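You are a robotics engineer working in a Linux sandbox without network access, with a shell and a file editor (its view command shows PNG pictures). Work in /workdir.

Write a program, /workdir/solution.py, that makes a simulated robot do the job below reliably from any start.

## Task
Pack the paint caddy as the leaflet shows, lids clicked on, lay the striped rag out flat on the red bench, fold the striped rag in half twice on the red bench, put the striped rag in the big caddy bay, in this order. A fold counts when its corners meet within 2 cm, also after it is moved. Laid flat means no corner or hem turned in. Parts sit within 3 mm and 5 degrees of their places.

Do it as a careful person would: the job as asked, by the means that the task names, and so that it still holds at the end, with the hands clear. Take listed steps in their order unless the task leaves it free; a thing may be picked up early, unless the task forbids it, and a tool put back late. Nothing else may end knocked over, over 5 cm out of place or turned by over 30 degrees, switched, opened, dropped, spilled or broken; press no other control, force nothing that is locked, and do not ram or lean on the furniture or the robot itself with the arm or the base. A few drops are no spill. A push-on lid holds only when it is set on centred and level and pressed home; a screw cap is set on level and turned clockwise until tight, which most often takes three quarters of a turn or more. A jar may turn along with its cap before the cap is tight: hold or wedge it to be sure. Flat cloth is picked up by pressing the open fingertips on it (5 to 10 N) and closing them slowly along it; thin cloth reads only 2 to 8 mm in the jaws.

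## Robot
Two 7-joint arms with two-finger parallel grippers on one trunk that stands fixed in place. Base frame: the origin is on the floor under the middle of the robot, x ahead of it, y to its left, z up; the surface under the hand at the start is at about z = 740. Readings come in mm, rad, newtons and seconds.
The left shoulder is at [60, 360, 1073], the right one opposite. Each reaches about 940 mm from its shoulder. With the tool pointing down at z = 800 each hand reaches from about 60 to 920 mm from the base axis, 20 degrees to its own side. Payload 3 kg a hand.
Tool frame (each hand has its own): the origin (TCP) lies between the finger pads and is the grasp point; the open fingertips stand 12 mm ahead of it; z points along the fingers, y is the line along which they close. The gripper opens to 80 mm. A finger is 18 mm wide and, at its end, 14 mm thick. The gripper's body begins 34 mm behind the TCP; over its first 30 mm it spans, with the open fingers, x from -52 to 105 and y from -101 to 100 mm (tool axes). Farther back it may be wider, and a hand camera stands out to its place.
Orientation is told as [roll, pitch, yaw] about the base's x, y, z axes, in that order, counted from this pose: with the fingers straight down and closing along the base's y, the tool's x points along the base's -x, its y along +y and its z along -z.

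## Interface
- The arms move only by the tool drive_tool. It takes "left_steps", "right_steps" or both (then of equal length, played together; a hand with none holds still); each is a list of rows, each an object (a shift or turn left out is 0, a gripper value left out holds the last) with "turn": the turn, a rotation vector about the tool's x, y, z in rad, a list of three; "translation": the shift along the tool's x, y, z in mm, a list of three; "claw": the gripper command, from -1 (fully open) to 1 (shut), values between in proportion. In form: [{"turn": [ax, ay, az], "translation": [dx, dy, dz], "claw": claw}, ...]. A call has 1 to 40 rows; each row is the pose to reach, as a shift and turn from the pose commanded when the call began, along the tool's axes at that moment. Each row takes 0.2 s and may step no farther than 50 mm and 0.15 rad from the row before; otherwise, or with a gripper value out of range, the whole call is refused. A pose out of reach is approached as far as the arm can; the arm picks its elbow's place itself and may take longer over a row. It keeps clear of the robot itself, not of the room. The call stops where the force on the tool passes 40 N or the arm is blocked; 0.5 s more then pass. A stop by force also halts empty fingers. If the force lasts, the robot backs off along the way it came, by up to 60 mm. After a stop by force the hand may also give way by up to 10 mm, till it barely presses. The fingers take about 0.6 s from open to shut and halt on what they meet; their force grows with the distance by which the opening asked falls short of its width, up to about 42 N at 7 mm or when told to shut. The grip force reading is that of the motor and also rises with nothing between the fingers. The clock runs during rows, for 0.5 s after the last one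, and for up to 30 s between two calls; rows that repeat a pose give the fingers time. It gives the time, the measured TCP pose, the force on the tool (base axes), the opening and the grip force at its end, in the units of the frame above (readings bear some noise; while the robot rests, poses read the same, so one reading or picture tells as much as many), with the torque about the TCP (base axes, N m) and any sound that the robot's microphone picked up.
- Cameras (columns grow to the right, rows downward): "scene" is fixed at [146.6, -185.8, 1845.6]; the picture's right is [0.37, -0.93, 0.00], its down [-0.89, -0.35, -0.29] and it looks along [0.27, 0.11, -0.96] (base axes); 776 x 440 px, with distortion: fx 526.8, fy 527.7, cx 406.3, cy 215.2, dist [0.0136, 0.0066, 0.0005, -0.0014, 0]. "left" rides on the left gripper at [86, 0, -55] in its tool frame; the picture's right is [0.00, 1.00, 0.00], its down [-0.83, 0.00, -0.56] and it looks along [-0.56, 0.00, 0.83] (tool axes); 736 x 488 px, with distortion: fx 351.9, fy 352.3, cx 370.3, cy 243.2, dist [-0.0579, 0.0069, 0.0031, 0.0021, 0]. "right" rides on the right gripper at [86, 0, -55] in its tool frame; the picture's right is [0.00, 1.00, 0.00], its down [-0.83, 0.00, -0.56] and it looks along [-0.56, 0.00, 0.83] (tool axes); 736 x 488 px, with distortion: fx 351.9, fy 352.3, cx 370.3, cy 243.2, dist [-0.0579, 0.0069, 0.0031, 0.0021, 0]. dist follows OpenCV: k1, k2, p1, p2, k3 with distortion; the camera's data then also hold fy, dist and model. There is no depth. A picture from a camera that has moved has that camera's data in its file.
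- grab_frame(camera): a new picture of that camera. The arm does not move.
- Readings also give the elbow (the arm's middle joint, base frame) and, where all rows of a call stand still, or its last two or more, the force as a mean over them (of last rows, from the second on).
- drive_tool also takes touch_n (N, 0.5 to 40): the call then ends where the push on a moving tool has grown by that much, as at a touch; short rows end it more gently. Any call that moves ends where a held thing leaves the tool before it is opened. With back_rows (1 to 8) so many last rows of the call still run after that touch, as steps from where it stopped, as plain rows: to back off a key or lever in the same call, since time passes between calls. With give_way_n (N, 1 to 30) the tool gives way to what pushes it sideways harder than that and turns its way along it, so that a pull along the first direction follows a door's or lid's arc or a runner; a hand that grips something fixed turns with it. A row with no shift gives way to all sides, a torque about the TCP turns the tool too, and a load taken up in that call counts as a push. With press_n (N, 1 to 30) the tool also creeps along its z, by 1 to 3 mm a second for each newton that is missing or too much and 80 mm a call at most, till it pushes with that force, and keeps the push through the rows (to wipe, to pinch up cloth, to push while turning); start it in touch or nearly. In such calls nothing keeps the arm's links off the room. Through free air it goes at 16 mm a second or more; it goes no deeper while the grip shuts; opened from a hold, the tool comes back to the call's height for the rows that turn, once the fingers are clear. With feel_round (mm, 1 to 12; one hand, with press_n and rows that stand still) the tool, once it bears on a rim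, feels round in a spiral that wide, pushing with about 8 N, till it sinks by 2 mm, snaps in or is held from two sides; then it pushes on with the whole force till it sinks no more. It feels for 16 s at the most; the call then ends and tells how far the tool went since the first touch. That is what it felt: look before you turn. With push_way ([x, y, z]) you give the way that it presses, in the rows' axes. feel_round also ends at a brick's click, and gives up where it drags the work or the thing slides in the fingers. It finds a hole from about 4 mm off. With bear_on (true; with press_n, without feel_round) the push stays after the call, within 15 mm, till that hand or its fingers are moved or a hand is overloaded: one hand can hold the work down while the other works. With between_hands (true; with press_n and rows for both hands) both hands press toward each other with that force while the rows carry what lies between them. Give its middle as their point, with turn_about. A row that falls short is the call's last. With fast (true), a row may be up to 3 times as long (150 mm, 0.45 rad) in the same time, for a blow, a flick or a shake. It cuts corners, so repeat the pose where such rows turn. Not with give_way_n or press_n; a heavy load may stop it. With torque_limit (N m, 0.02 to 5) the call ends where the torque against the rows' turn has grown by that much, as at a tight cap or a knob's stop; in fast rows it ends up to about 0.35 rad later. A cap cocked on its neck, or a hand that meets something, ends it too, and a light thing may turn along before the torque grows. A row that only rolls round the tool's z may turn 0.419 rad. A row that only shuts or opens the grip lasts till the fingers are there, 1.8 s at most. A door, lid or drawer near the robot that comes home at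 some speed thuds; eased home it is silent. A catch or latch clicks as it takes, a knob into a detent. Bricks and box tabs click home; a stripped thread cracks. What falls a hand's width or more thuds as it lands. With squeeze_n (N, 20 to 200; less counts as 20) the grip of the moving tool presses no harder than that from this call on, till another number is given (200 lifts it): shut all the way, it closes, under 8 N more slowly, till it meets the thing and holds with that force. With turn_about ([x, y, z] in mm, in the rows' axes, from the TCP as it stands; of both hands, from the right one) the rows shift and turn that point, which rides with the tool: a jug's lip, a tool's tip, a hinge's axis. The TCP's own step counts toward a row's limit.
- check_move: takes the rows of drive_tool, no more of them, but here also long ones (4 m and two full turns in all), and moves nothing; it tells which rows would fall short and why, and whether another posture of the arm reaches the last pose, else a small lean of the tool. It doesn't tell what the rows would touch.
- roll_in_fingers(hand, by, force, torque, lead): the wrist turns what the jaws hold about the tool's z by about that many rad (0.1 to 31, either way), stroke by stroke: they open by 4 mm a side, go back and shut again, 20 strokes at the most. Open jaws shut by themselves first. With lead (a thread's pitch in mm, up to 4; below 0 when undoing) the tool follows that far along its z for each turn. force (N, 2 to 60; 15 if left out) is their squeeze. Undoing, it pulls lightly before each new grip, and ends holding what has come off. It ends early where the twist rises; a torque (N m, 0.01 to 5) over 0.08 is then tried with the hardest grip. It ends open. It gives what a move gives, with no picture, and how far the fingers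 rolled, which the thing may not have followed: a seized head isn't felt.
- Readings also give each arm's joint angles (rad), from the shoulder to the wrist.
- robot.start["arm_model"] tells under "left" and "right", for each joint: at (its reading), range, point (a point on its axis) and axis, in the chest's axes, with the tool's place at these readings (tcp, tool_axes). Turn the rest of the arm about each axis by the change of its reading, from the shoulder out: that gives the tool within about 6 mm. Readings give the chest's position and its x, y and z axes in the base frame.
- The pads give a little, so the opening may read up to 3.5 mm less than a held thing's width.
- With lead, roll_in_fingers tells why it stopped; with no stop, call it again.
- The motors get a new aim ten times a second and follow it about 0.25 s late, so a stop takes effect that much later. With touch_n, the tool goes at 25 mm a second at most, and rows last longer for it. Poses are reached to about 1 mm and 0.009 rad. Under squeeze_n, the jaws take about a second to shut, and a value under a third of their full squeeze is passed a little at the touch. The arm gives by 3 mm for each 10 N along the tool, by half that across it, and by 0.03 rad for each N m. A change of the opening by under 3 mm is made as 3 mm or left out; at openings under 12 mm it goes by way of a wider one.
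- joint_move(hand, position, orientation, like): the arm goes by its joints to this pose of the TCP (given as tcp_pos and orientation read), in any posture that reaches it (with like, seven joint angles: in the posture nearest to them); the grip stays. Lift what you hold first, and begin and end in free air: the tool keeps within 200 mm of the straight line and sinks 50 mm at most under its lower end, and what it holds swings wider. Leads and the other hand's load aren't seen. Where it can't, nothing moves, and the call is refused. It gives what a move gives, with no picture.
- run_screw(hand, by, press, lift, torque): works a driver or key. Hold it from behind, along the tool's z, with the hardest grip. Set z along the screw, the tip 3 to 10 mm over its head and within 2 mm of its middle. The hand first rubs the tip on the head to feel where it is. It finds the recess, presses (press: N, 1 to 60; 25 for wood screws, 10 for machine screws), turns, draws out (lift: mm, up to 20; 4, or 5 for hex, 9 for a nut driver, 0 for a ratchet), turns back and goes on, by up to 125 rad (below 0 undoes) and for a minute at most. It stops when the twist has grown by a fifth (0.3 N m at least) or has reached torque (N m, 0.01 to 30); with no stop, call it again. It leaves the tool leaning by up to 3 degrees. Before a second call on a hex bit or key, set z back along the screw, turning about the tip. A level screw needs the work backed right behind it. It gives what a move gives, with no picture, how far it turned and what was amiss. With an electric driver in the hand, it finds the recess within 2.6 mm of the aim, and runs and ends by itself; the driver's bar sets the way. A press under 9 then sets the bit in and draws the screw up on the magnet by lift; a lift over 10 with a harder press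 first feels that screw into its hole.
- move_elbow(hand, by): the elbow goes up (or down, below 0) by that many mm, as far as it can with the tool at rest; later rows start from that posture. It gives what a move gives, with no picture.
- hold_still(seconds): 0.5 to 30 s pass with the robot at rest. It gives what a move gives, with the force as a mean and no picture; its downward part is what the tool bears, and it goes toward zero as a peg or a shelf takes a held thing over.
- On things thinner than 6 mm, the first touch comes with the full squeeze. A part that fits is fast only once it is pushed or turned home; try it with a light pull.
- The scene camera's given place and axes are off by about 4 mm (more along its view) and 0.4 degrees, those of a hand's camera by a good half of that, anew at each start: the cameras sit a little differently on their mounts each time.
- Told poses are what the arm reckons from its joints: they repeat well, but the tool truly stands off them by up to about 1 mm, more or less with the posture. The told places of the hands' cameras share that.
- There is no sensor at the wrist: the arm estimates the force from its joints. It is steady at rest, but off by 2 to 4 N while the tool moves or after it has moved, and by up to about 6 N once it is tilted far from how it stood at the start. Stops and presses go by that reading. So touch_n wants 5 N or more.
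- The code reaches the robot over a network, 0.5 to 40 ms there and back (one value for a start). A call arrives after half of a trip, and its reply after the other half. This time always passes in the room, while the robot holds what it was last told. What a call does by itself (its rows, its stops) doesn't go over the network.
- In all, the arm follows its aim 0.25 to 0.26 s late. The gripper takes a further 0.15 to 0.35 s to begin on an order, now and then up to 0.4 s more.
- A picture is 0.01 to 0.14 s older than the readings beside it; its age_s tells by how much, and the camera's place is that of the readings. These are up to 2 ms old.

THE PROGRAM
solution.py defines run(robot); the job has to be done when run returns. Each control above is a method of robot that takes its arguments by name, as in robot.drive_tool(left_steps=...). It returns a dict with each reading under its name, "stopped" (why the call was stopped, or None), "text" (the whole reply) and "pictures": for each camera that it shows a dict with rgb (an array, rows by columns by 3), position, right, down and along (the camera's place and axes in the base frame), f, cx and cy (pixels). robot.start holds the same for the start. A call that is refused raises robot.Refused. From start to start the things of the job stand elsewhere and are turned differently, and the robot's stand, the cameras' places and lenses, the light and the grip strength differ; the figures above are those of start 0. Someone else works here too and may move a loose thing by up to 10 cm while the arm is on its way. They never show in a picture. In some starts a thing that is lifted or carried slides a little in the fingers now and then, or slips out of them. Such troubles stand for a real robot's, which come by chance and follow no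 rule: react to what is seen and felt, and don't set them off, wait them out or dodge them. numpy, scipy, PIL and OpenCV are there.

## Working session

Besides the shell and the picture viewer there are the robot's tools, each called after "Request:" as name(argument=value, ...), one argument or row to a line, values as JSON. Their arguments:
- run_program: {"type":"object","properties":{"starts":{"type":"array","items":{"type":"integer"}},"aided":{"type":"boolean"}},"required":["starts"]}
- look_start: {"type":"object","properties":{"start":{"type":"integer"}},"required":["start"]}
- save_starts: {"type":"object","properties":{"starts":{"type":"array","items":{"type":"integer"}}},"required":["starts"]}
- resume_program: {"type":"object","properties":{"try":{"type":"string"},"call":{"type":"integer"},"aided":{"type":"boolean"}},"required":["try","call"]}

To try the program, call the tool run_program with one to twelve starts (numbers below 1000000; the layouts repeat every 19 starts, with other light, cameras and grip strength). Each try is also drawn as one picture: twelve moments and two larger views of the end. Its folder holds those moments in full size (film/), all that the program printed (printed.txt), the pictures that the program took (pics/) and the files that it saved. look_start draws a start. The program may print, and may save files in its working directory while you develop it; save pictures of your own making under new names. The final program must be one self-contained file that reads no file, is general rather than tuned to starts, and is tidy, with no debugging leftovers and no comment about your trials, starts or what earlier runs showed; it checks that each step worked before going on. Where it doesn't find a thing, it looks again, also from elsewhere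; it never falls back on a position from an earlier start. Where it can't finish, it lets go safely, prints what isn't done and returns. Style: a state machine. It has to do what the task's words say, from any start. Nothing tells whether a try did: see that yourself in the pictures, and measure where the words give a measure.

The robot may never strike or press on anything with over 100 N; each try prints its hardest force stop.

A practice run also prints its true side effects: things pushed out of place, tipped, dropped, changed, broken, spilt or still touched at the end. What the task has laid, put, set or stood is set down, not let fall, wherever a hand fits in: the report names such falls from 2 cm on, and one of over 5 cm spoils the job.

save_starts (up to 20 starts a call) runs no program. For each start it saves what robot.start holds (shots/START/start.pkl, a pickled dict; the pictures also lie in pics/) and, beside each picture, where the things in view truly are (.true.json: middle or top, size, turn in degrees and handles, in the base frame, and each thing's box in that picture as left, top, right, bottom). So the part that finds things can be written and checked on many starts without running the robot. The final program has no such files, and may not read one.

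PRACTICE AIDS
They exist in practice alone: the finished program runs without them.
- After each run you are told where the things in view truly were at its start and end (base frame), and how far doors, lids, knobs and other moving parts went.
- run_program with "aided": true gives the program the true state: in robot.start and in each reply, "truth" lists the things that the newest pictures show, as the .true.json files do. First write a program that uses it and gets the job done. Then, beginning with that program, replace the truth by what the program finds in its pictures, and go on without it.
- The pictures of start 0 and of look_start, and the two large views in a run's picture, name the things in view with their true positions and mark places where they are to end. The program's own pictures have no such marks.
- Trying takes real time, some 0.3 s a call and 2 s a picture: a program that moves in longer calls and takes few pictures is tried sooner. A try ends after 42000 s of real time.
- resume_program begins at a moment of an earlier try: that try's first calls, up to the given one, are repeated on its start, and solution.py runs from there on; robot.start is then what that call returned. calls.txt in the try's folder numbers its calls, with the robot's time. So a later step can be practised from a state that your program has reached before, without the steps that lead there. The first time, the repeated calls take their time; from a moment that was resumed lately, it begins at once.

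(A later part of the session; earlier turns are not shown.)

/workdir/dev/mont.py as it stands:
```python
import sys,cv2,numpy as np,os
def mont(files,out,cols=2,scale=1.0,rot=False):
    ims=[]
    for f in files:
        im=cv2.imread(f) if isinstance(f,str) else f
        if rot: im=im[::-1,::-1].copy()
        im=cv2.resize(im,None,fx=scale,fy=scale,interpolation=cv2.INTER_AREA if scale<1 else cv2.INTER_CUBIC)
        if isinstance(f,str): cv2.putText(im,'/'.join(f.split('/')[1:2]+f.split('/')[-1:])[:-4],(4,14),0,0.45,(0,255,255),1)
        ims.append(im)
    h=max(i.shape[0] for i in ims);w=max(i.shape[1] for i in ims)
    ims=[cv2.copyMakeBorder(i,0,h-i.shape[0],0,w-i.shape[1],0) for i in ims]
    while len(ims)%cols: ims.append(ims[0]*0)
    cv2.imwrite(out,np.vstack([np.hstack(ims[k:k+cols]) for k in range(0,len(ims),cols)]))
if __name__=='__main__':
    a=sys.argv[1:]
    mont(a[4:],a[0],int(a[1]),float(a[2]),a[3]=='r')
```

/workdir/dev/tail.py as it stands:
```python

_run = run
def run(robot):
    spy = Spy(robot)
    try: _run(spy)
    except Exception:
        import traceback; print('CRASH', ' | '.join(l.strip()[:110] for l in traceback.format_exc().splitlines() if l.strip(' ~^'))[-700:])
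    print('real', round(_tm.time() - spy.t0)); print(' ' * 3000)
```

```bash
cd /workdir/dev; cat s_q.py s_stow.py | head -120; ls ../runs | tail -30; ls ../data
```

```text
import sys,glob,re,ast,numpy as np
def attempts(runs):
  out=[]
  for run in runs:
    for d in sorted(glob.glob(f'/workdir/runs/{run}_start*/'),key=lambda d:int(d.split('start')[1][:-1])):
        s=d.split('start')[1][:-1]; st=''; A=None; k=0; q0=None; t0=None
        for line in open(d+'printed.txt'):
            if line.startswith('=='): st=line.split()[1]
            if line.startswith('== FOLD_ONCE'): k+=1; A=dict(run=run,s=s,k=k,q0=q0,t0=t0); out.append(A)
            m=re.match(r'QUAD (\d) (\w+) (\[\[.*?\]\]) (\[.*?\]) (\S+)',line)
            if m:
                q=(np.array(ast.literal_eval(m.group(3))),np.array(ast.literal_eval(m.group(4))),float(m.group(5)),m.group(2)); f=int(m.group(1))
                if f==0: q0=q
                elif A is not None:
                    A.setdefault(f'q{f}',q)
                    if st=='CHECK_BAY': A['qb']=q
                    elif f==2: A['qt']=q
            m=re.match(r'TRUE (\d) (\[\[.*?\]\])',line)
            if m:
                c=np.array(ast.literal_eval(m.group(2)),float)
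                if m.group(1)=='0': t0=c
                elif A is not None:
                    A.setdefault('t'+m.group(1),c)
                    if st=='CHECK_BAY': A['tb']=c
            m=re.match(r'RAG (mid|over|gone|stroked|refound|hands|bay|staged) (\[\[.*?\]\]|\[.*?\])',line)
            if not m or A is None or st not in('FOLD_ONCE','FOLD_TWICE','STOW_RAG'): continue
            c=np.array(ast.literal_eval(m.group(2)),float); key=m.group(1)+{'FOLD_ONCE':'1','FOLD_TWICE':'2','STOW_RAG':''}[st]
            if key=='mid1': A['order']=np.array([(0 if z<50 else 1) if y<0 else (3 if z<50 else 2) for _,y,z in c]).argsort()
            A[key]=c[A['order']] if c.shape==(4,3) else c
  return out
def spread(c,n=2): return np.linalg.norm((c[:,None]-c)[...,:n],axis=2).max()
if __name__=='__main__':
  I=lambda a:' '.join('%3d'%v for v in np.ravel(a))
  for A in attempts(sys.argv[1:]):
    if 'stroked1' not in A or 'q1' not in A: continue
    c=A['stroked1']; t=f"{A['s']:>3}.{A['k']} flat {I(A['q0'][0])} | F1 {I(A['q1'][0])} g {I(A['q1'][1])} near {I((c[1]-c[0])[:2])} far {I((c[2]-c[3])[:2])}"
    if 'stroked2' in A and 'q2' in A:
        c=A['stroked2']; t+=f" | F2 {I(A['q2'][0])} g {I(A['q2'][1][[0,3]])} dx {np.ptp(c[:,0]):2.0f} dy {np.ptp(c[:,1]):2.0f} xy {spread(c):2.0f}"
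        if 'qb' in A: t+=f" | B {I(A['qb'][0])} {spread(A['tb']):2.0f}"
    print(t)
import sys,glob,re,ast,numpy as np
I=lambda a:' '.join('%3d'%v for v in np.ravel(a))
for run in sys.argv[1:]:
    for d in sorted(glob.glob(f'/workdir/runs/{run}_start*/'),key=lambda d:int(d.split('start')[1][:-1])):
        s=d.split('start')[1][:-1]; st=''; k=0; order=None; S={}
        for line in open(d+'printed.txt'):
            if line.startswith('=='): st=line.split()[1]
            if line.startswith('== FOLD_ONCE'): k+=1
            m=re.match(r'RAG (mid|staged|taken \S+|laid|bay|final|curled|uncurled) (\[\[.*?\]\]).* w (\[.*?\])',line)
            if not m: continue
            c=np.array(ast.literal_eval(m.group(2)),float); key=m.group(1)
            if key=='mid':
                if st=='FOLD_ONCE': order=np.array([(0 if z<50 else 1) if y<0 else (3 if z<50 else 2) for _,y,z in c]).argsort()
                continue
            c=c[order]; rel=(c-c[0])[1:]
            f=lambda c:f"x {I((c-c[0])[1:,0])} y {I((c-c[0])[1:,1])} z {I(c[:,2])} d{np.linalg.norm(c[:,None]-c,axis=2).max():3.0f}"
            if key=='staged': S={'staged':f(c)}
            elif key.startswith('taken'): S['taken']=f"{key[6:]:>4} w{ast.literal_eval(m.group(3))[1]:.1f}"
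            elif key=='bay': print(f'{s}.{k}',S['staged'],'|',S.get('taken'),'|',f(c))
035_start91
036_start91
037_start91
038_start91
039_start91
040_start91
041_start133
041_start135
041_start137
041_start139
041_start140
041_start141
041_start143
041_start145
041_start146
041_start148
041_start150
041_start151
042_start153
042_start155
042_start156
042_start157
042_start158
042_start160
042_start162
042_start163
042_start165
042_start167
042_start168
042_start169
034_start104
034_start114
034_start117
034_start119
034_start120
034_start122
034_start125
034_start127
034_start130
034_start78
034_start91
034_start96
041_start133
041_start135
041_start137
041_start139
041_start140
041_start141
041_start143
041_start145
041_start146
041_start148
041_start150
041_start151
042_start153
042_start155
042_start156
042_start157
042_start158
042_start160
042_start162
042_start163
042_start165
042_start167
042_start168
042_start169
corners.pkl
cu034.pkl
pre.pkl
```

```bash
cd /workdir/dev; python3 s_q.py 041 042; python3 s_stow.py 041 042
```

```text
133.1 flat 435 437 295 291 | F1 301 292 217 218 g   1   2   3   3 near   6  -2 far   4  -5 | F2 154 156 228 232 g  15  17 dx 22 dy 19 xy 29 | B 142 157 219 231 34
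135.1 flat 435 439 297 297 | F1 300 300 218 219 g   0   2   2   1 near  -3  -2 far   7  -2 | F2 152 157 228 217 g   3   6 dx 14 dy  9 xy 16 | B 149 152 217 221 14
135.2 flat 434 432 293 299 | F1 300 297 213 223 g   4   1   7   1 near  -3  -5 far  -5 -18 | F2 152 155 223 229 g   8   7 dx  5 dy 13 xy 13 | B 149 150 212 230 26
137.1 flat 435 431 284 298 | F1 298 293 217 214 g   2   4   3   2 near   3  -1 far  -3  -6 | F2 153 150 225 220 g   2   3 dx  8 dy  7 xy  9 | B 148 156 215 220 21
137.2 flat 436 432 294 293 | F1 300 292 215 216 g   2   3   3   2 near  -2   8 far   6   3 | F2 207 153 227 215 g  10   5 dx 180 dy 139 xy 226
139.1 flat 433 436 293 298 | F1 299 300 216 219 g   1   3   3   1 near  -3  -3 far   4  -4 | F2 157 158 226 228 g  10   9 dx 12 dy 10 xy 13 | B 150 151 216 227  9
139.2 flat 433 437 296 294 | F1 298 307 215 224 g   1   1   9  15 near -22  19 far  22   1 | F2 150 170 225 228 g  17   5 dx 44 dy 29 xy 44
139.3 flat 436 436 292 295 | F1 298 306 219 220 g   4   3  11   0 near  -3   9 far  21   7 | F2 159 158 225 234 g  12  17 dx 15 dy 28 xy 29 | B 155 156 216 236 29
140.1 flat 435 434 295 295 | F1 302 298 216 217 g   4   3   1   5 near  15  -2 far   2  -2 | F2 150 159 227 224 g  15   3 dx 18 dy 20 xy 26 | B 145 151 213 231 28
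140.2 flat 435 438 295 293 | F1 301 297 218 218 g   3   1   1   4 near  11  16 far  -2   2 | F2 212 158 232 218 g   4   3 dx 186 dy 139 xy 231
140.3 flat 436 429 297 295 | F1 302 297 217 219 g   3   2   1   2 near   2  -2 far  -2   1 | F2 152 156 223 231 g  12  11 dx 10 dy 32 xy 33 | B 149 167 214 229 40
141.1 flat 425 431 285 297 | F1 299 296 215 217 g   2   3   4   1 near   3  -4 far   2  -5 | F2 153 155 225 219 g   4   2 dx 11 dy  9 xy 14 | B 146 152 218 221 21
143.1 flat 436 438 295 294 | F1 295 297 216 217 g   2   3   2   3 near  -4  -1 far  -5  -1 | F2 151 154 222 227 g  10   2 dx  5 dy 15 xy 15 | B 148 150 216 227 14
145.1 flat 434 437 295 297 | F1 299 297 216 216 g   2   3   1   2 near   5  -5 far   4   0 | F2 153 154 226 223 g   5   0 dx  7 dy 10 xy 12 | B 152 149 219 223 10
145.2 flat 434 434 295 296 | F1 299 303 205 225 g  10  14   6   2 near   3  -7 far   7 -35
145.3 flat 435 429 291 295 | F1 298 295 221 215 g   4   5  11   2 near  -2  -4 far  -7 -25 | F2 153 155 222 220 g   4   5 dx 56 dy  7 xy 56
146.1 flat 435 435 296 296 | F1 298 302 217 219 g   3   4   1   3 near   6 -12 far   2  -8 | F2 159 167 224 214 g   3   5 dx 24 dy 10 xy 25 | B 157 164 212 221 26
146.2 flat 430 432 294 297 | F1 298 292 220 217 g   2   3   3   1 near   6   5 far   0   4 | F2 149 160 226 221 g   4   5 dx 27 dy  6 xy 28 | B 146 154 216 227 27
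148.1 flat 429 434 294 291 | F1 297 295 217 217 g   6   4   2   2 near   6   4 far   1  -2 | F2 143 158 227 222 g   6   7 dx  3 dy  7 xy  7 | B 150 149 219 220  6
148.2 flat 438 434 289 296 | F1 289 305 217 223 g   8   2   2  13 near  18   8 far   1  -9 | F2 146 149 225 228 g   4   3 dx 13 dy 20 xy 24 | B 146 154 214 226 26
148.3 flat 430 437 290 291 | F1 297 296 220 217 g   6   4   1   1 near   6   0 far -17  13 | F2 148 154 223 224 g   5   6 dx 16 dy 11 xy 16 | B 152 150 217 222 17
150.1 flat 420 436 294 290 | F1 300 296 213 221 g   4   1   1   1 near -20 -18 far   1  -4
150.2 flat 432 433 291 293 | F1 303 297 219 214 g   4   4   2   3 near   2  -1 far  -3  -2 | F2 154 151 229 218 g   1   4 dx  8 dy  4 xy  9 | B 151 149 222 218  7
151.1 flat 433 426 301 287 | F1 300 296 213 222 g   3   3   1   5 near  10  -4 far  11  -4 | F2 154 158 227 225 g   9   5 dx 13 dy 19 xy 21 | B 152 152 215 244 52
151.2 flat 437 433 293 294 | F1 299 291 213 221 g   4  17   1   1 near  -3   4 far  18 -20 | F2 140 149 226 229 g   1   9 dx 20 dy 16 xy 21 | B 143 159 215 230 30
153.1 flat 434 433 295 294 | F1 298 296 217 217 g   1   3   4   1 near  -3  -1 far  -1  -5 | F2 154 164 227 234 g   5  21 dx 25 dy 26 xy 35 | B 149 173 219 233 39
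155.1 flat 437 426 297 291 | F1 298 289 217 210 g   5   7   1   5 near -10   2 far   4  -7
155.2 flat 437 435 297 297 | F1 300 292 218 217 g   3   5   2   4 near -16   6 far  -6 -10 | F2 160 158 226 225 g   9   4 dx 12 dy 23 xy 24 | B 155 156 212 226 24
155.3 flat 434 436 291 294 | F1 301 294 217 217 g   0   3   4   4 near -21  11 far  -2  -2 | F2 150 170 221 221 g   6   8 dx 22 dy 21 xy 25 | B 148 161 213 228 28
156.1 flat 433 431 292 293 | F1 298 302 222 215 g   1   5   6   7 near   3  -9 far  -6 -11
156.2 flat 429 431 293 294 | F1 303 292 220 215 g   3   3   4   5 near   2  -2 far  -3  -7 | F2 153 157 227 217 g   4   6 dx 14 dy 10 xy 16 | B 151 150 219 220 11
157.1 flat 428 433 292 294 | F1 299 302 221 216 g   1   4   5   8 near  10  -9 far  -6  -7 | F2 149 153 227 222 g   1   6 dx  9 dy 12 xy 12 | B 153 152 205 225 31
157.2 flat 434 432 293 295 | F1 301 303 222 220 g   2   2  17   3 near -19  -2 far -24 -12
157.3 flat 434 430 291 296 | F1 298 296 217 218 g   2   1   1   2 near  -3  -1 far  -3  -4 | F2 152 155 227 215 g   2   2 dx  9 dy  8 xy  9 | B 148 151 207 223 20
158.1 flat 434 425 283 300 | F1 298 303 218 218 g   5   1  18   5 near   4  -8 far -23 -22
158.2 flat 429 435 296 297 | F1 299 289 217 218 g   1   2   1   5 near  -5   7 far  -7  -2 | F2 155 165 225 213 g   4   2 dx 18 dy  4 xy 18 | B 148 159 211 217 28
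160.1 flat 435 436 295 296 | F1 299 300 221 221 g   5   2   8   1 near   0  -9 far  -3  -9
162.1 flat 435 437 297 296 | F1 299 298 216 219 g   3   2   2   4 near  -5   1 far   1  -9 | F2 153 175 221 219 g   3   8 dx 168 dy 142 xy 218
162.2 flat 439 432 292 292 | F1 297 302 211 222 g   2   2   6  12 near  20  -1 far  15  -4
162.3 flat 436 432 295 293 | F1 300 293 220 216 g   2   4   2   2 near   0   1 far  -2  -2 | F2 154 156 227 213 g   2   2 dx 15 dy  7 xy 16 | B 150 149 216 216 11
165.1 flat 433 431 293 297 | F1 297 303 219 218 g   1   4   6   8 near  11 -12 far  -8 -11 | F2 152 155 225 223 g   1   8 dx 12 dy 15 xy 16 | B 146 151 219 216 21
167.1 flat 437 433 297 297 | F1 294 301 218 220 g  10   1   4   6 near   7   0 far  -5  -8
167.2 flat 432 436 289 288 | F1 292 299 217 216 g   7   3   4  12 near -11   9 far  -4 -10
168.1 flat 439 436 297 294 | F1 298 298 219 217 g   1   3   5   2 near   1  -3 far  -4  -7 | F2 155 160 226 216 g   2   4 dx 11 dy 14 xy 14 | B 146 146 215 220 18
168.2 flat 437 437 296 292 | F1 300 294 218 218 g   3   2   1   1 near   9   0 far   0  -1 | F2 151 156 228 217 g   2   3 dx 13 dy 16 xy 17 | B 147 157 215 217 18
168.3 flat 434 437 295 287 | F1 297 296 213 223 g   3   3   1   4 near  -7   7 far   1   1
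168.4 flat 435 432 291 293 | F1 301 295 219 218 g   4   1   1   1 near   4   0 far   0   0 | F2 153 154 228 215 g   1   3 dx 12 dy 10 xy 16 | B 150 150 219 217 18
169.1 flat 437 432 294 299 | F1 293 303 218 216 g   1   2   6   1 near   1  -7 far  -4 -12 | F2 149 158 224 221 g   1   6 dx 18 dy 12 xy 19 | B 148 151 217 220 14
169.2 flat 432 434 295 294 | F1 298 302 221 216 g   2   4   5   1 near  -1  -6 far  -9  -9 | F2 151 172 223 218 g   5   4 dx 154 dy 160 xy 218
169.3 flat 435 433 292 299 | F1 298 313 222 218 g   1   1  21   4 near  -2  -9 far -25 -25
169.4 flat 436 434 293 298 | F1 298 308 216 220 g   5   3   8  13 near  17  15 far -13 -16
169.5 flat 422 434 290 300 | F1 295 301 221 219 g   7   2  16   5 near  -9  -2 far -26 -14
169.6 flat 430 435 289 301 | F1 298 300 218 221 g   2   4   5   9 near  12  12 far -10  -9 | F2 155 154 222 217 g   2   1 dx 28 dy 17 xy 33 | B 152 156 210 223 31
133.1 x   0   5  20 y  -7  -1  14 z   1   2  17   2 d 29 | 20.0 w12.0 | x   4  14  31 y  -7  -1  13 z   7   9  22   7 d 34
135.1 x  -2 -15  -2 y   6  -5   1 z   2   5  10   6 d 18 |  9.0 w3.9 | x  -2 -12  -6 y   5  -5   2 z  10  13  18  16 d 15
135.2 x  -2  -6   3 y   2  12   6 z   1   3   1   8 d 13 | 20.0 w7.3 | x   1   6  23 y   1  11  13 z  10  12   8  17 d 27
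137.1 x  -1  -2   8 y  -3   2   5 z   1   2   3   6 d 13 | 20.0 w3.0 | x  -2  -2  18 y  -3  -1  -6 z   9  10  11  15 d 21
139.1 x  -3 -12   2 y   4   7  12 z   1   2   3   5 d 15 |  9.0 w5.0 | x  -2  -7   0 y   3   6   8 z   7  11  12  17 d 13
139.3 x  12   9  13 y   6 -11  15 z   5   4   5   8 d 26 | 20.0 w11.6 | x  14  10  22 y   4 -10  16 z  14   9  11  13 d 29
140.1 x   0  -2  15 y -14   5   9 z   1   3   5   4 d 27 | 20.0 w8.4 | x   1   3  20 y -12   6   9 z   7   9  13  10 d 28
140.3 x   2 -15   4 y  -2 -26   6 z   4   5   6   2 d 37 | 20.0 w2.3 | x   3 -13   8 y  -1 -25   6 z  10  11  11  13 d 37
141.1 x  -3  -1  11 y  -4   4   7 z   2   7   5   5 d 18 | 20.0 w11.1 | x   0   2  18 y  -2   5   9 z  10  13  12  11 d 21
143.1 x  -1  -4   5 y   3  14  13 z   5   7  12  13 d 16 |  9.0 w4.2 | x   0  -1   2 y   4  14  13 z  12  14  16  22 d 17
145.1 x  -2  -2   7 y  -2   3   8 z   1   2  14  12 d 17 |  9.0 w4.2 | x  -1  -2  -2 y  -3   4   7 z   8   9  19  21 d 16
146.1 x   2 -24  -2 y   3  -4  -3 z   1   3  11  19 d 28 | 20.0 w3.4 | x   6 -21   0 y   5   1   4 z   7   9  16  24 d 28
146.2 x   5   0  26 y   3   1  11 z   4   4  16  11 d 29 |  9.0 w3.4 | x   5   5  24 y   5   3  12 z  13  12  24  16 d 27
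148.1 x   1  -5   2 y   0   7   6 z   1   5   8  12 d 13 |  9.0 w3.9 | x  -1  -4  -3 y  -1   5   3 z   7  13  15  18 d 12
148.2 x  -3   1  11 y -12   6   8 z   1  10   9  15 d 25 | 20.0 w10.1 | x   3   7  24 y -11   6   4 z   7  19  16  26 d 31
148.3 x  -4  -1  17 y  -5   7   0 z   3   6   3  18 d 25 |  9.0 w3.5 | x  -5  -6   8 y  -3  10   0 z   9  10   7  26 d 26
150.2 x  -3 -10  -4 y  -4  -4  -3 z   1   3   6   8 d 12 |  9.0 w4.2 | x  -1  -7  -5 y  -4  -2  -3 z   7   9  12  14 d  9
151.1 x  -4  -7   5 y -10   6  10 z   3   7   5   4 d 22 |  9.0 w4.2 | x  -2   0  34 y  -6   9  32 z  12  15  11   7 d 53
151.2 x   7  21   8 y   9   6  16 z  10   6   6   5 d 22 |  9.0 w3.4 | x   7  27  16 y  11   8  25 z  24  14  12  11 d 32
153.1 x  -2 -25 -26 y   1 -29 -21 z   6   8  14   5 d 39 | 20.0 w2.9 | x  -3 -20 -15 y   0 -33 -22 z  14  16  19  20 d 39
155.2 x   5  -7   9 y  18  21  15 z   4   1   6  23 d 26 | 20.0 w8.0 | x   2  -6  17 y  13  16   9 z  10   9  14  32 d 30
155.3 x   6  -8  16 y  21  14  20 z   6   1  10   8 d 26 |  9.0 w3.8 | x   5  -2  20 y  21  15  21 z  17  11  23  21 d 29
156.2 x  -3 -13  -4 y  -3  -7 -11 z   1   2   1  12 d 16 |  9.0 w3.9 | x  -2  -8  -6 y  -2  -6  -9 z   7   8   8  18 d 15
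157.1 x  -7  -3   5 y  -9  -6  -8 z   1   2   5   7 d 13 | 20.0 w3.8 | x  -1  11  20 y  -8 -10 -24 z   7  11  13  13 d 32
157.3 x  -4  -7   8 y   1   0   0 z   1   2   7  14 d 17 | 20.0 w4.0 | x   0  -1  17 y  -1  -3  -9 z   7   9  15  20 d 23
158.2 x  11 -12   5 y   2  -1  -1 z   1   2   6   6 d 24 | 20.0 w3.2 | x   8 -13   4 y   3   0 -22 z   7   8  14  13 d 28
162.3 x  -2 -14  -1 y  -1  -3  -7 z   1   1   6  16 d 17 |  9.0 w4.4 | x  -1 -10   1 y  -1  -5  -7 z   7   8  16  24 d 18
165.1 x  -7  -9  -5 y -10 -10 -13 z   3   4   7  16 d 19 | 20.0 w10.6 | x  -1   2  19 y  -7  -6 -10 z  14  14  19  23 d 23
168.1 x  -3  -9   2 y  -4  -7 -13 z   1   1   7  13 d 18 | 20.0 w4.3 | x   1   1  17 y  -1  -3  -5 z   7   9  14  20 d 22
168.2 x   0  -9   3 y  -3  -9 -16 z   2   4   5  18 d 23 | 20.0 w9.9 | x  -1 -10   8 y  -2 -10 -13 z   7   9  16  26 d 24
168.4 x   0 -14  -3 y  -2 -10  -6 z   1   3   9   9 d 19 |  9.0 w3.7 | x  -1 -15  -9 y  -1  -7  -6 z   7  10  15  18 d 18
169.1 x  -7 -18 -12 y  -2  -8 -11 z   1   2   1  13 d 20 |  9.0 w3.7 | x  -5 -12  -9 y   0  -7  -8 z   7   8   9  20 d 18
169.6 x  14 -11  -6 y -11   4  -3 z   1   3   7  15 d 29 | 20.0 w3.7 | x  15 -12  -2 y -11   5   3 z   7   8  16  23 d 32
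```

```bash
cd /workdir/dev; cat > s_unc.py <<'EOF'
import sys,glob,re,ast,numpy as np
I=lambda a:' '.join('%3d'%v for v in np.ravel(a))
for run in sys.argv[1:]:
    for d in sorted(glob.glob(f'/workdir/runs/{run}_start*/'),key=lambda d:int(d.split('start')[1][:-1])):
        s=d.split('start')[1][:-1]; st=''; k=0; order=None; S={}
        for line in open(d+'printed.txt'):
            if line.startswith('=='): st=line.split()[1]
            if line.startswith('== FOLD_ONCE'): k+=1; S={}
            m=re.match(r'RAG (mid|behind False|over|gone|stroked|curled|uncurled) (\[\[.*?\]\]) \S+ (\S+) w (\[.*?\])',line)
            if not m: continue
            c=np.array(ast.literal_eval(m.group(2)),float); key=m.group(1)
            if key=='mid':
                if st=='FOLD_ONCE': order=np.array([(0 if z<50 else 1) if y<0 else (3 if z<50 else 2) for _,y,z in c]).argsort()
                continue
            if order is None or st not in('FOLD_TWICE','UNCURL_RAG'): continue
            c=c[order]
            f=lambda c:f"x{I((c-c[0])[1:,0])} y{I((c-c[0])[1:,1])} z{I(c[2:,2])}"
            S[key]=f(c)
            if key=='behind False': S[key]=f"z{I(c[2:,2])} w{ast.literal_eval(m.group(4))[0]:4.1f}"
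            if key=='uncurled': print(f'{s}.{k}',S.get('behind False'),'| G',S.get('gone'),'| S',S.get('stroked'),'| U',S['uncurled'],m.group(3))
EOF
python3 s_unc.py 041 042
```

```text
133.1 z 47  42 w 2.7 | G x -1  10  23 y -6  -3   9 z 22  19 | S x -2   6  20 y -7  -4  12 z 19  12 | U x  0   2  18 y -6   0  15 z 14   2 22.0
135.1 z 38  34 w 6.2 | G x -2 -10  14 y  6  -5   0 z 21  25 | S x -1 -14  -2 y  5  -4   3 z 12  18 | U x  0 -15  -2 y  6  -3   2 z 10   6 21.0
135.2 z 56  54 w 3.1 | G x -2  -1  20 y  1   8  -8 z  1  23 | S x -2  -3   2 y  3  13   4 z  1   9 | U x -3  -7   1 y  2  12   5 z  1   8 20.0
137.1 z 66  38 w 3.3 | G x  0  -1  12 y -3   3   2 z  5  23 | S x -1  -2   6 y -4   3   2 z  3  15 | U x -2  -3   7 y -3   3   4 z  3   6 22.0
137.2 z 60  38 w10.4 | G x  7   3 189 y  2  -1 -134 z  4   1 | S x  6   3 180 y  2   0 -137 z  4   2 | U x  3   1 188 y  1  -1 -126 z  4   2 23.0
139.1 z 48  43 w 4.1 | G x -4 -10   4 y  4   3   7 z  9  13 | S x -4 -12  -2 y  3   5  10 z  2   9 | U x -3 -12   2 y  4   8  11 z  2   5 21.0
139.2 z 65  46 w 2.7 | G x 13 -13  28 y 28  11  22 z  2  21 | S x 15 -16  28 y 29  24  25 z  1   5 | U x 15 -15  37 y 26  25  17 z  1   5 26.0
139.3 z 48  45 w 3.2 | G x 12   6  17 y  3 -16  10 z  8  15 | S x 13   8  15 y  3 -14  14 z  5  10 | U x 13  10  14 y  5 -12  14 z  4   7 23.0
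140.1 z 67  49 w 2.9 | G x -2  -4  14 y-15   4   5 z  9   5 | S x -2  -4  14 y-15   4   5 z  8   5 | U x -1  -2  15 y-15   5   7 z  6   4 22.0
140.2 z 58  54 w10.7 | G x 17   5 189 y-12   1 -132 z 22  12 | S x 18   2 186 y-13   2 -137 z 15  12 | U x 17   1 184 y-11   4 -137 z  7  12 28.0
140.3 z 59  60 w 3.5 | G x -2  -5  13 y -3 -10  -1 z  5  13 | S x -1 -10  -2 y -4 -25   7 z  3  10 | U x -1 -18   2 y -3 -26   7 z  8   1 21.0
141.1 z 58  41 w10.3 | G x -3   0  16 y -5   4   2 z 11  24 | S x -3  -1   8 y -5   4   4 z  7  13 | U x -4  -2  10 y -4   4   5 z  5   5 19.0
143.1 z 43  42 w 3.9 | G x  1   4  12 y  3  15   8 z 20  23 | S x  0  -2   3 y  3  15  10 z 12  16 | U x  0  -3   6 y  2  13  11 z 10  12 20.0
145.1 z 43  37 w 4.2 | G x -1   7  14 y -3   4   5 z 19  21 | S x -1  -1   6 y -3   3   7 z 14  15 | U x -2  -2   6 y -4   2   7 z 13  12 17.0
145.3 z 56  38 w 3.4 | G x -6  11  66 y  0   3  -2 z 25  18 | S x -5   9  51 y -2   5  -2 z 19  27 | U x -7  14  53 y  0  -1  -6 z 15  20 20.0
146.1 z 44  37 w 3.4 | G x  2  38  36 y  3  -3  -3 z 19  11 | S x  1 -22   2 y  3   0  -7 z 13  25 | U x  2 -25  -3 y  2  -2  -5 z 11  19 21.0
146.2 z 36  40 w 3.0 | G x  6  14  26 y  1  -2   4 z 26  13 | S x  6   0  27 y  2   1   6 z 16  13 | U x  5  -1  25 y  3   1   9 z 14  11 20.0
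148.1 z 46  39 w 4.7 | G x  1  -2   8 y  0   6   5 z 13  25 | S x  0  -3  -1 y  0   6   7 z  8  14 | U x -1  -5   1 y -1   7   4 z  6  11 21.0
148.2 z 49  47 w 3.5 | G x  0   3  18 y-13   4   6 z 13  22 | S x -3   0  10 y-12   5   8 z  7  16 | U x -3   0  10 y-12   6   9 z  9  13 20.0
148.3 z 68  39 w 3.5 | G x -4   0  30 y -4   7  -4 z  3  22 | S x -4   0  12 y -4   7  -2 z  3  23 | U x -4  -1  17 y -4   8   0 z  4  18 20.0
150.2 z 70  50 w 2.5 | G x -2  -7   9 y -4  -4  -3 z  7  12 | S x -2  -8  -3 y -4  -4  -3 z  5   8 | U x -2 -10  -3 y -3  -5  -3 z  5   8 18.0
151.1 z 51  37 w10.3 | G x -5  -8   6 y-10   5   8 z  8  13 | S x -5  -8   5 y-11   6   8 z  5  10 | U x -6  -8   4 y-10   5  10 z  5   4 21.0
151.2 z 44  50 w 4.1 | G x  6  18  12 y  9   7  16 z  9  18 | S x  8  20   9 y  8   5  16 z  7   6 | U x  8  21  10 y  7   4  16 z  5   4 25.0
153.1 z 43  38 w 4.6 | G x -2 -24 -24 y  1 -24 -25 z 16  18 | S x -3 -25 -23 y  2 -24 -24 z 16  19 | U x -2 -28 -28 y  1 -26 -19 z 15   5 23.0
155.2 z 67  32 w 4.9 | G x  6  -3  30 y 16  20   9 z 19  32 | S x  7  -5   7 y 17  23  15 z  6  23 | U x  5  -7   8 y 17  21  15 z  6  23 24.0
155.3 z 54  50 w 2.8 | G x  7  -1  18 y 21  10  18 z 20  13 | S x  7  -6  16 y 21  14  19 z 12   7 | U x  7  -7  18 y 21  15  19 z 10   8 33.0
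156.2 z 67  43 w 3.4 | G x -3 -13   4 y -2  -6 -10 z  1  22 | S x -4 -14  -7 y -2  -7 -10 z  1  14 | U x -3 -14  -6 y -2  -5  -9 z  1  10 20.0
157.1 z 52  50 w 3.0 | G x -8  -7  -3 y -8  -4 -12 z  3   6 | S x -9  -6  -3 y -8  -4 -12 z  3   6 | U x -7  -3  -3 y -8  -7 -12 z  4   6 21.0
157.3 z 61  39 w 2.8 | G x -4  -8   9 y  3   0 -12 z  5  19 | S x -4  -9  -1 y  3  -1  -5 z  4  13 | U x -2  -9  -2 y  3   1  -5 z  5  13 20.0
158.2 z 54  54 w 3.4 | G x  4 -13   3 y  5   2  -2 z 13  12 | S x  5 -13   4 y  4   2   0 z 11   7 | U x 10 -13   4 y  1   0  -1 z  6   6 22.0
162.1 z 45  47 w10.2 | G x  1   2 175 y  3  -4 -133 z 20  16 | S x  2   0 168 y  4  -5 -138 z 18  21 | U x  3  -9 162 y  2  -1 -140 z 11  21 39.0
162.3 z 48  35 w 4.8 | G x -2 -14  11 y  0  -7  -9 z 11  25 | S x -2 -15  -2 y -1  -5  -7 z  6  19 | U x -3 -14  -3 y -2  -3  -8 z  5  15 22.0
165.1 z 55  36 w 3.2 | G x -8 -10   9 y-10 -14 -21 z 16  25 | S x -8 -12  -6 y-10 -10 -15 z  9  17 | U x -8 -10  -5 y-10 -10 -13 z  7  16 24.0
168.1 z 63  36 w 9.6 | G x -3  -8  12 y -2  -8 -18 z 11  24 | S x -3 -10   1 y -2  -7 -14 z  7  18 | U x -3 -10   0 y -3  -6 -14 z  7  13 21.0
168.2 z 66  41 w 9.6 | G x  0 -12  13 y -3  -8 -25 z 11  26 | S x  0 -13  -6 y -2  -9 -16 z  9  20 | U x  0 -10  -5 y -3  -9 -17 z  4  17 21.0
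168.4 z 43  44 w 3.4 | G x  0  -9   1 y -1 -10 -13 z 16  12 | S x  0 -12  -4 y -1 -10 -10 z 13   9 | U x  1 -13  -3 y -2 -10  -7 z  9   9 23.0
169.1 z 66  40 w 3.7 | G x -7 -18  -4 y -1  -7 -12 z  1  20 | S x -7 -18 -13 y -1  -7 -12 z  1  15 | U x -7 -19 -13 y -1  -6 -10 z  1  13 20.0
169.2 z 61  35 w10.8 | G x -7 -12 149 y  1  -3 -153 z 14   2 | S x -7 -13 141 y  2  -3 -158 z  9  14 | U x -8 -12 146 y  1  -4 -153 z  5  14 40.0
169.6 z 69  44 w 4.7 | G x 11 -15   3 y-13   5  -4 z 11  21 | S x 12 -16  -8 y-12   5  -2 z  8  13 | U x 13 -12 -10 y-13   5  -2 z  6  13 19.0
```

```bash
cd /workdir; grep -H "CLOSE bay" runs/042_start*/printed.txt | sed 's/runs.042_start//; s/.printed.txt:CLOSE bay//' | tr '\n' ';'; echo; cat dev/v_c2.py; cat dev/pm.sh; sed -n 1,60p parts/20_sight.py
```

```text
153 1304;153 1306;155 1050;155 1052;155 1336;155 1338;156 629;156 631;157 448;157 450;157 1371;157 1373;158 955;158 957;162 1061;162 1063;165 926;165 928;168 455;168 457;168 849;168 851;168 1392;168 1394;169 582;169 584;169 1348;169 1350;
from mksite import *
from v_hem import rect
import re
def closeups(run,tag):
    out=[]
    for d in sorted(glob.glob(f'/workdir/data/{run}_start*')):
        site,S=mksite(d); L={l['n']:l for _,l in S}; k=0; last=None
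        for line in open(d+'/printed.txt'):
            if line.startswith('== FOLD_ONCE'): k+=1
            if line.startswith('RAG mid') : pass
            m=re.match(rf'CLOSE {tag} (\d+)',line)
            if m:
                n=int(m.group(1))
                if last is None or n-last>5: out.append(dict(name=f"{d.split('start')[1]}.{k}",site=site,ls=[],run=run))
                out[-1]['ls'].append(L[n]); last=n
    return out
def cframe(l):
    t=tr(l,'striped rag'); c=np.array(t['own_corners'],float); q=np.array(t['corners'],float)[:,:2]; m=c[:,:2].mean(axis=0)
    k=np.linalg.norm(q-m,axis=1).argmin(); a,b=q[(k+1)%4]-q[k],q[k-1]-q[k]
    return c,m,(a,b) if norm(a)<norm(b) else (b,a)
if __name__=='__main__':
    rows=[]
    for C in closeups(sys.argv[1],sys.argv[2])[int(sys.argv[3]):int(sys.argv[4])]:
        c,m,(a,b)=cframe(C['ls'][0]); fr=np.array([*m,bearing(a)]); z=744 if sys.argv[2]=='f2' else 750; row=[]
        for l in C['ls']:
            v=V(l,C['site'].mounts); im=rect(v,fr,-25,75,-75,25,1/3,z)
            for p,h in zip(within(fr,np.array([v.onto(v.project(p),z)[0] for p in c])),c[:,2]): cv2.circle(im,(int((p[1]+75)*3),int((p[0]+25)*3)),3,(0,255,255),1)
            cv2.putText(im,f"{C['name']} {np.linalg.norm(c[:,None]-c,axis=2).max():.0f}",(3,14),0,0.5,(0,255,255),1); row.append(im)
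        rows.append(np.hstack(row))
    if len(rows)%2: rows.append(rows[0]*0)
    cv2.imwrite('/workdir/view/cu.png',np.vstack([np.hstack(rows[k:k+2]) for k in range(0,len(rows),2)]))
#!/bin/bash
# pm.sh RUN out cols scale n1 n2 ...
cd /workdir; r=$1; o=$2; c=$3; s=$4; shift 4; f=""; for n in "$@"; do f="$f $(ls runs/$r/pics/$(printf %03d $n)_*.png)"; done; python3 dev/mont.py view/$o.png $c $s r $f


# ---------------------------------------------------------------- pictures

BENCH_Z = 740.0
UNKNOWN, BENCH, RED, WOOD, WHITE, ORANGE, YELLOW, BLUE, GREEN, HIDDEN = range(10)
PAINTS = {"green": GREEN, "blue": BLUE, "yellow": YELLOW, "orange": ORANGE}
BENCH_COLOUR = np.array([1.575, 1.0, 0.91])
CAMERA_PLACE = np.array([86.0, 0.0, -55.0])
CAMERA_AXES = np.array([[0, 1, 0], [-0.8266, 0, -0.5628], [-0.5628, 0, 0.8266]])


def votes(good, bad=-1.0):
    """Score for each class of pixel: 1 for the good ones, 0 where nothing can be seen."""
    table = np.full(HIDDEN + 1, bad, np.float32)
    table[list(good)] = 1.0
    table[HIDDEN] = 0.0
    return table


def white_balance(rgb):
    """Gains that take a camera's colour cast out, from a picture that shows mostly the bench."""
    colours = cv2.blur(np.asarray(rgb, np.float32) / 255, (5, 5))
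    hue, saturation, _ = cv2.split(cv2.cvtColor(colours, cv2.COLOR_RGB2HSV))
    reddish = ((hue > 335) | (hue < 18)) & (saturation > 0.25)
    if reddish.mean() < 0.1:
        return np.ones(3)
    gains = BENCH_COLOUR / np.median(colours[reddish], axis=0)
    return np.clip(gains / gains[1], 0.8, 1.25)


class View:
    """A picture of a hand's camera with its geometry, each pixel classed by its colour."""

    def __init__(self, picture, opening, mount, gains):
        self.smooth = cv2.GaussianBlur((np.asarray(picture["rgb"]) * gains / 255).astype(np.float32), (0, 0), 0.8)
        u, _, vt = np.linalg.svd(np.array([picture[k] for k in ("right", "down", "along")], float))
        self.told = np.array(picture["position"], float), u @ vt
        self.lens = np.array([[picture["f"], 0, picture["cx"]],
                              [0, picture.get("fy", picture["f"]), picture["cy"]], [0, 0, 1.0]])
        self.distortion = np.array(picture.get("dist", np.zeros(5)), float)
        self.remount(mount)
        self.classes = self._classify()
        self._hide_fingers(opening)

    def remount(self, mount):
        """Correct the told pose by a shift and a turn of the camera on its mount."""
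        place, axes = self.told
        self.place = place + mount[:3] @ axes
        self.axes = turned(mount[3:]) @ axes

    def _classify(self):
        hue, saturation, value = cv2.split(cv2.cvtColor(self.smooth, cv2.COLOR_RGB2HSV))
        hue = (hue + 60) % 360 - 60
        reddish = (hue > -25) & (hue < 15) & (saturation > 0.2)
        bench_hue, bench_saturation = 9.0, 0.43
        if reddish.mean() > 0.08:
            bench_hue, bench_saturation = np.median(hue[reddish]), np.median(saturation[reddish])
        warm = np.clip(bench_hue + 5.5, 12.5, 17.0)
        classes = np.full(hue.shape, UNKNOWN, np.uint8)
```

```bash
cd /workdir; python3 - <<'EOF'
import cv2,glob,numpy as np
L=[(157,448),(157,1371),(165,926),(168,455),(156,629),(162,1061)]
rows=[]
for s,n in L:
    r=[]
    for k in (n,n+2):
        f=glob.glob(f'data/042_start{s}/pics/{k:03d}_*.png')[0]; im=cv2.imread(f); im=cv2.resize(im,None,fx=.62,fy=.62,interpolation=cv2.INTER_AREA)
        cv2.putText(im,f'{s} {k}',(3,14),0,.5,(0,255,255),1); r.append(im)
    rows.append(np.hstack(r))
cv2.imwrite('view/a.png',np.vstack([np.hstack(rows[k:k+2]) for k in range(0,6,2)]))
EOF
```

```text
Traceback (most recent call last):
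  File "<stdin>", line 7, in <module>
IndexError: list index out of range
```

View /workdir/view/a.png

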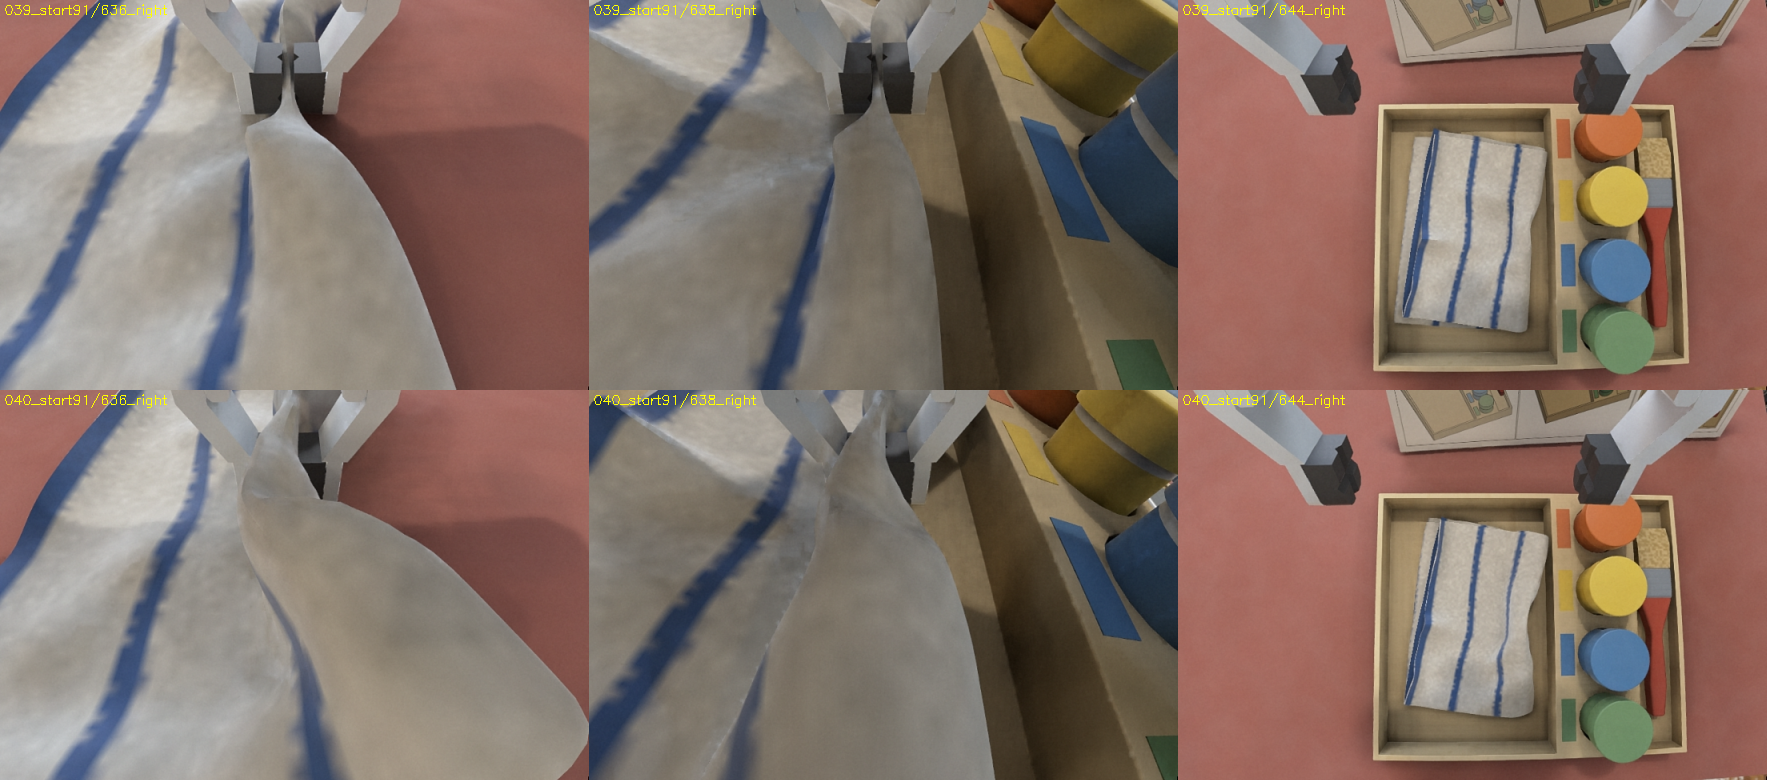

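```bash
cd /workdir; ls data/042_start157 data/042_start157/pics | head -8; ls data/042_start157/pics | grep -E "^4[45]"; cat dev/mksite.py; cat dev/build.sh; cat dev/spy.py; cat dev/e8.py
```

```text
data/042_start157:
log.pkl
pics
printed.txt

data/042_start157/pics:
000_left.json
000_left.png
448_left.json
448_left.png
455_left.json
455_left.png
457_right.json
457_right.png
from lib import *
def mksite(d):
    f=d+'/site.pkl'
    S=states(d)
    site=fake_site(S[0][1]); site.packed=set(PARTS)
    if not os.path.exists(f):
        R=[l for s,l in S if s==S[0][0]]
        site.find_furniture([V(l) for l in R[:-6]])
        cal=lambda ls,c:max((calibrate([V(l) for l in ls],c,dp) for dp in (-8,0,8)),key=lambda r:r[2])
        fit={h:cal([l for l in R[-6:] if l['kw']['camera']==h],site.caddy) for h in HANDS}
        t=tr(next(l for s,l in S if s.startswith('READ_RAG')),'paint caddy'); c=np.array([*t.get('centre',t.get('top'))[:2],fit['right'][1][2]])
        pickle.dump(dict(bench=site.bench,leaflet=site.leaflet,caddy=c,mounts={h:fit[h][0] for h in HANDS}),open(f,'wb'))
    site.__dict__.update(pickle.load(open(f,'rb')))
    return site,S
def outline_of(site,l):
    site.arms.reading=l; c=l['kw']['camera']; v=V(l,site.mounts)
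    return rag_on_bench(site,[Folder(site).blanked(c,v)]),v
def code(d):
    s,_=mksite(d); a=lambda v:f'np.array({np.round(v,5).tolist()})'
    return f"""
def dev_site(robot):
    robot.start = robot.hold_still(seconds=0.5); site = Workplace(robot); site.packed = set(PARTS)
    site.bench, site.caddy, site.leaflet = {a(s.bench)}, {a(s.caddy)}, {a(s.leaflet)}
    site.mounts = dict(right={a(s.mounts['right'])}, left={a(s.mounts['left'])})
    site.gains = dict(right={a(gains_of(d+'/pics','right'))}, left={a(gains_of(d+'/pics','left'))})
    return site
"""
if __name__=='__main__':
    if len(sys.argv)==2: open('/workdir/dev/site.py.txt','w').write(code(sys.argv[1]))
    else:
        for d in sys.argv[1:]: mksite(d)
#!/bin/bash
cd /workdir; cat parts/*.py dev/spy.py "$@" dev/tail.py > solution.py; python3 -c "import ast;ast.parse(open('/workdir/solution.py').read())" && wc -l solution.py

import pickle as _pk, time as _tm
class Spy:
    def __init__(s, robot):
        s._r = robot; s.start = robot.start; s.Refused = robot.Refused; s.n = 0; s.log = []; s.truth = {}; s.t0=_tm.time()
        s._note(robot.start)
    def _note(s, r):
        for t in r.get('truth') or []: s.truth[t['name']] = t
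    def __getattr__(s, name):
        def call(**kw):
            t = _tm.time()
            try: r = getattr(s._r, name)(**kw)
            except s.Refused as e:
                print('  REFUSED', name, e); raise
            s.n += 1; s._note(r)
            d = {k: v for k, v in r.items() if k != 'pictures'}
            d['call'] = name; d['kw'] = kw; d['n'] = s.n
            d['cams'] = {c: {k: v for k, v in p.items() if k != 'rgb'} for c, p in (r.get('pictures') or {}).items()}
            with open('log.pkl', 'ab') as f: _pk.dump(d, f)
            if name in ('drive_tool', 'joint_move', 'hold_still', 'move_elbow'):
                hs = [h for h in ('left', 'right') if h + '_steps' in kw or kw.get('hand') == h] or ['left', 'right']
                known = ('time', 'left_', 'right_', 'chest', 'left joints', 'right joints')
                extra = [l for l in r['text'].split('\n') if not l.startswith(known)]
                o = {k: v for k, v in kw.items() if not k.endswith('_steps')}
                print(f"  #{s.n} t={r['time']} r={_tm.time()-t:.1f}", *[f"{h[0].upper()}{len(kw.get(h+'_steps',[]))} {r[h+'_tcp_pos']} o{r[h+'_orientation']} F{r[h+'_contact_force']} w{r[h+'_gripper_width']}" for h in hs], o or '', extra or '')
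            elif name == 'grab_frame': print(f"  #{s.n} pic {kw['camera']}")
            else: print(f"  #{s.n} {name} {r['text'][:200]}")
            return r
        return call
def observe(site, hand, target, yaw, dist=230, pitch=0.9):
    keep = site.busy; site.busy = list(HANDS)
    site.look_at(hand, target, dist, attitude(yaw, pitch)); site.busy = keep
def run(robot):
    site = dev_site(robot); f = Folder(site); arms = site.arms; f.spot = np.array([510., 200]); f.folds = 2; f.yaw = 0.0
    robot.drive_tool(left_steps=[{}], right_steps=[{}], squeeze_n=200)
    f.see("left", f.spot, 290); f.is_neat()
    hem = between(f.corners[0], f.corners[3]); half = norm(f.corners[0] - f.corners[3]) / 2
    T(site, 'before', hem, None)
    X0, W0, W1, INSET = 16, 36, 22, 16
    inward = heading(hem[2])
    poses = f.pinch_pose("left", placed(hem, (X0 + W0 / 2, half - INSET)), hem[2] - math.pi / 2, (0.1, 0.0, 0.2))
    poses = shifted(poses, np.zeros(3), 3 * UP)
    f.approach(poses, W0)
    f.follow([shifted(poses, np.zeros(3), 22 * UP)], opening=W0)
    f.follow([poses], touch_n=10)
    arms.jaws(["left"], [W0] * 3, press_n=6)
    T(site, 'pressed', hem, 'left')
    gaps = [W0] * 3 + [*np.linspace(W0, W1, 4), W1, W1, W1]
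    lag = [W0, *gaps[:-1]]
    arms.play({"left": [(arms.aim["left"][0] + at(inward, 0) * (W0 - l) / 2, poses["left"][1], g) for g, l in zip(gaps, lag)]}, press_n=6)
    T(site, 'closed', hem, 'left')
    arms.move("left", arms.aim["left"][0] + 50 * UP, speed=60)
    T(site, 'lifted', hem, 'left')
    place = at(placed(hem, (34, half - INSET)), PINCH_Z + 2); axes = poses["left"][1]
    arms.move("left", place + 45 * UP, opening=0)
    arms.move("left", place, speed=60)
    arms.jaws(["left"], [0] * 3, press_n=5)
    T(site, 'flattened', hem, 'left')
    arms.move("left", place + 60 * UP, speed=90)
    T(site, 'after', hem, 'left')
    f.see("left", f.spot, 290); f.is_neat()
```

```bash
cd /workdir; cat dev/lib.py; ls data/042_start157/pics | grep png | tr '\n' ' ' | cut -c1-1500
```

```text
import sys,time,collections,functools; sys.path.insert(0,'/workdir/dev')
from rl import *; from mont import mont
for _f in sorted(glob.glob('/workdir/parts/*.py')): exec(compile(open(_f).read(),_f,'exec'))
np.set_printoptions(precision=2,suppress=True,linewidth=200)
PAL=np.array([(0,0,0),(90,90,150),(0,0,255),(120,170,200),(255,255,255),(0,128,255),(0,255,255),(255,80,0),(0,200,0),(90,90,90)],np.uint8)
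@functools.cache
def gains_of(d,c):
    f=sorted(p for p in glob.glob(f'{d}/*_{c}.png') if not os.path.basename(p).startswith('000'))[0]
    return white_balance(cv2.imread(f)[:,:,::-1])
def V(l,m=np.zeros(6)):
    c=l['kw']['camera']; pic=getpic(l)
    v=View(pic,l[c+'_gripper_width'],m[c] if isinstance(m,dict) else m,gains_of(os.path.dirname(l['png']),c)); v.rgb=pic['rgb']; return v
def both(v): return [v.rgb[::-1,::-1,::-1],PAL[v.classes][::-1,::-1]]
class Fake: pass
def fake_site(l):
    r=Fake(); r.start=l; return Workplace(r)
000_left.png 000_right.png 000_scene.png 002_left.png 003_right.png 005_left.png 006_right.png 009_right.png 011_right.png 013_right.png 016_left.png 018_left.png 020_left.png 023_left.png 026_left.png 028_right.png 031_left.png 037_right.png 041_right.png 044_right.png 050_right.png 053_left.png 056_left.png 058_right.png 061_left.png 067_right.png 071_right.png 077_left.png 078_right.png 080_left.png 081_right.png 084_left.png 085_right.png 087_left.png 088_right.png 090_left.png 091_right.png 094_right.png 096_right.png 098_right.png 1009_left.png 1011_left.png 101_right.png 1038_left.png 1040_left.png 1046_left.png 1047_right.png 1049_left.png 104_right.png 1050_right.png 1051_left.png 1055_left.png 1056_right.png 1058_left.png 1059_right.png 1062_left.png 1063_right.png 1067_left.png 1070_left.png 1088_left.png 108_right.png 1090_left.png 1097_left.png 1098_right.png 1101_left.png 1102_right.png 1103_left.png 1104_right.png 1106_left.png 1107_right.png 1110_left.png 1111_right.png 1115_left.png 1116_right.png 1121_left.png 1123_left.png 1125_left.png 1132_left.png 1133_right.png 1135_left.png 1136_right.png 1138_left.png 1139_right.png 113_right.png 1140_left.png 1141_right.png 1143_left.png 1144_right.png 1147_left.png 1148_right.png 1152_left.png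 1153_right.png 1157_left.png 1168_left.png 116_left.png 1170_left.png 1172_left.png 1180_left.png 1183_left.png 1190_left.png 1197_left.png 119_left.png 1204_left.png 1211_left.png 1218_left.png 121_right.png 1225_left.png 123
```

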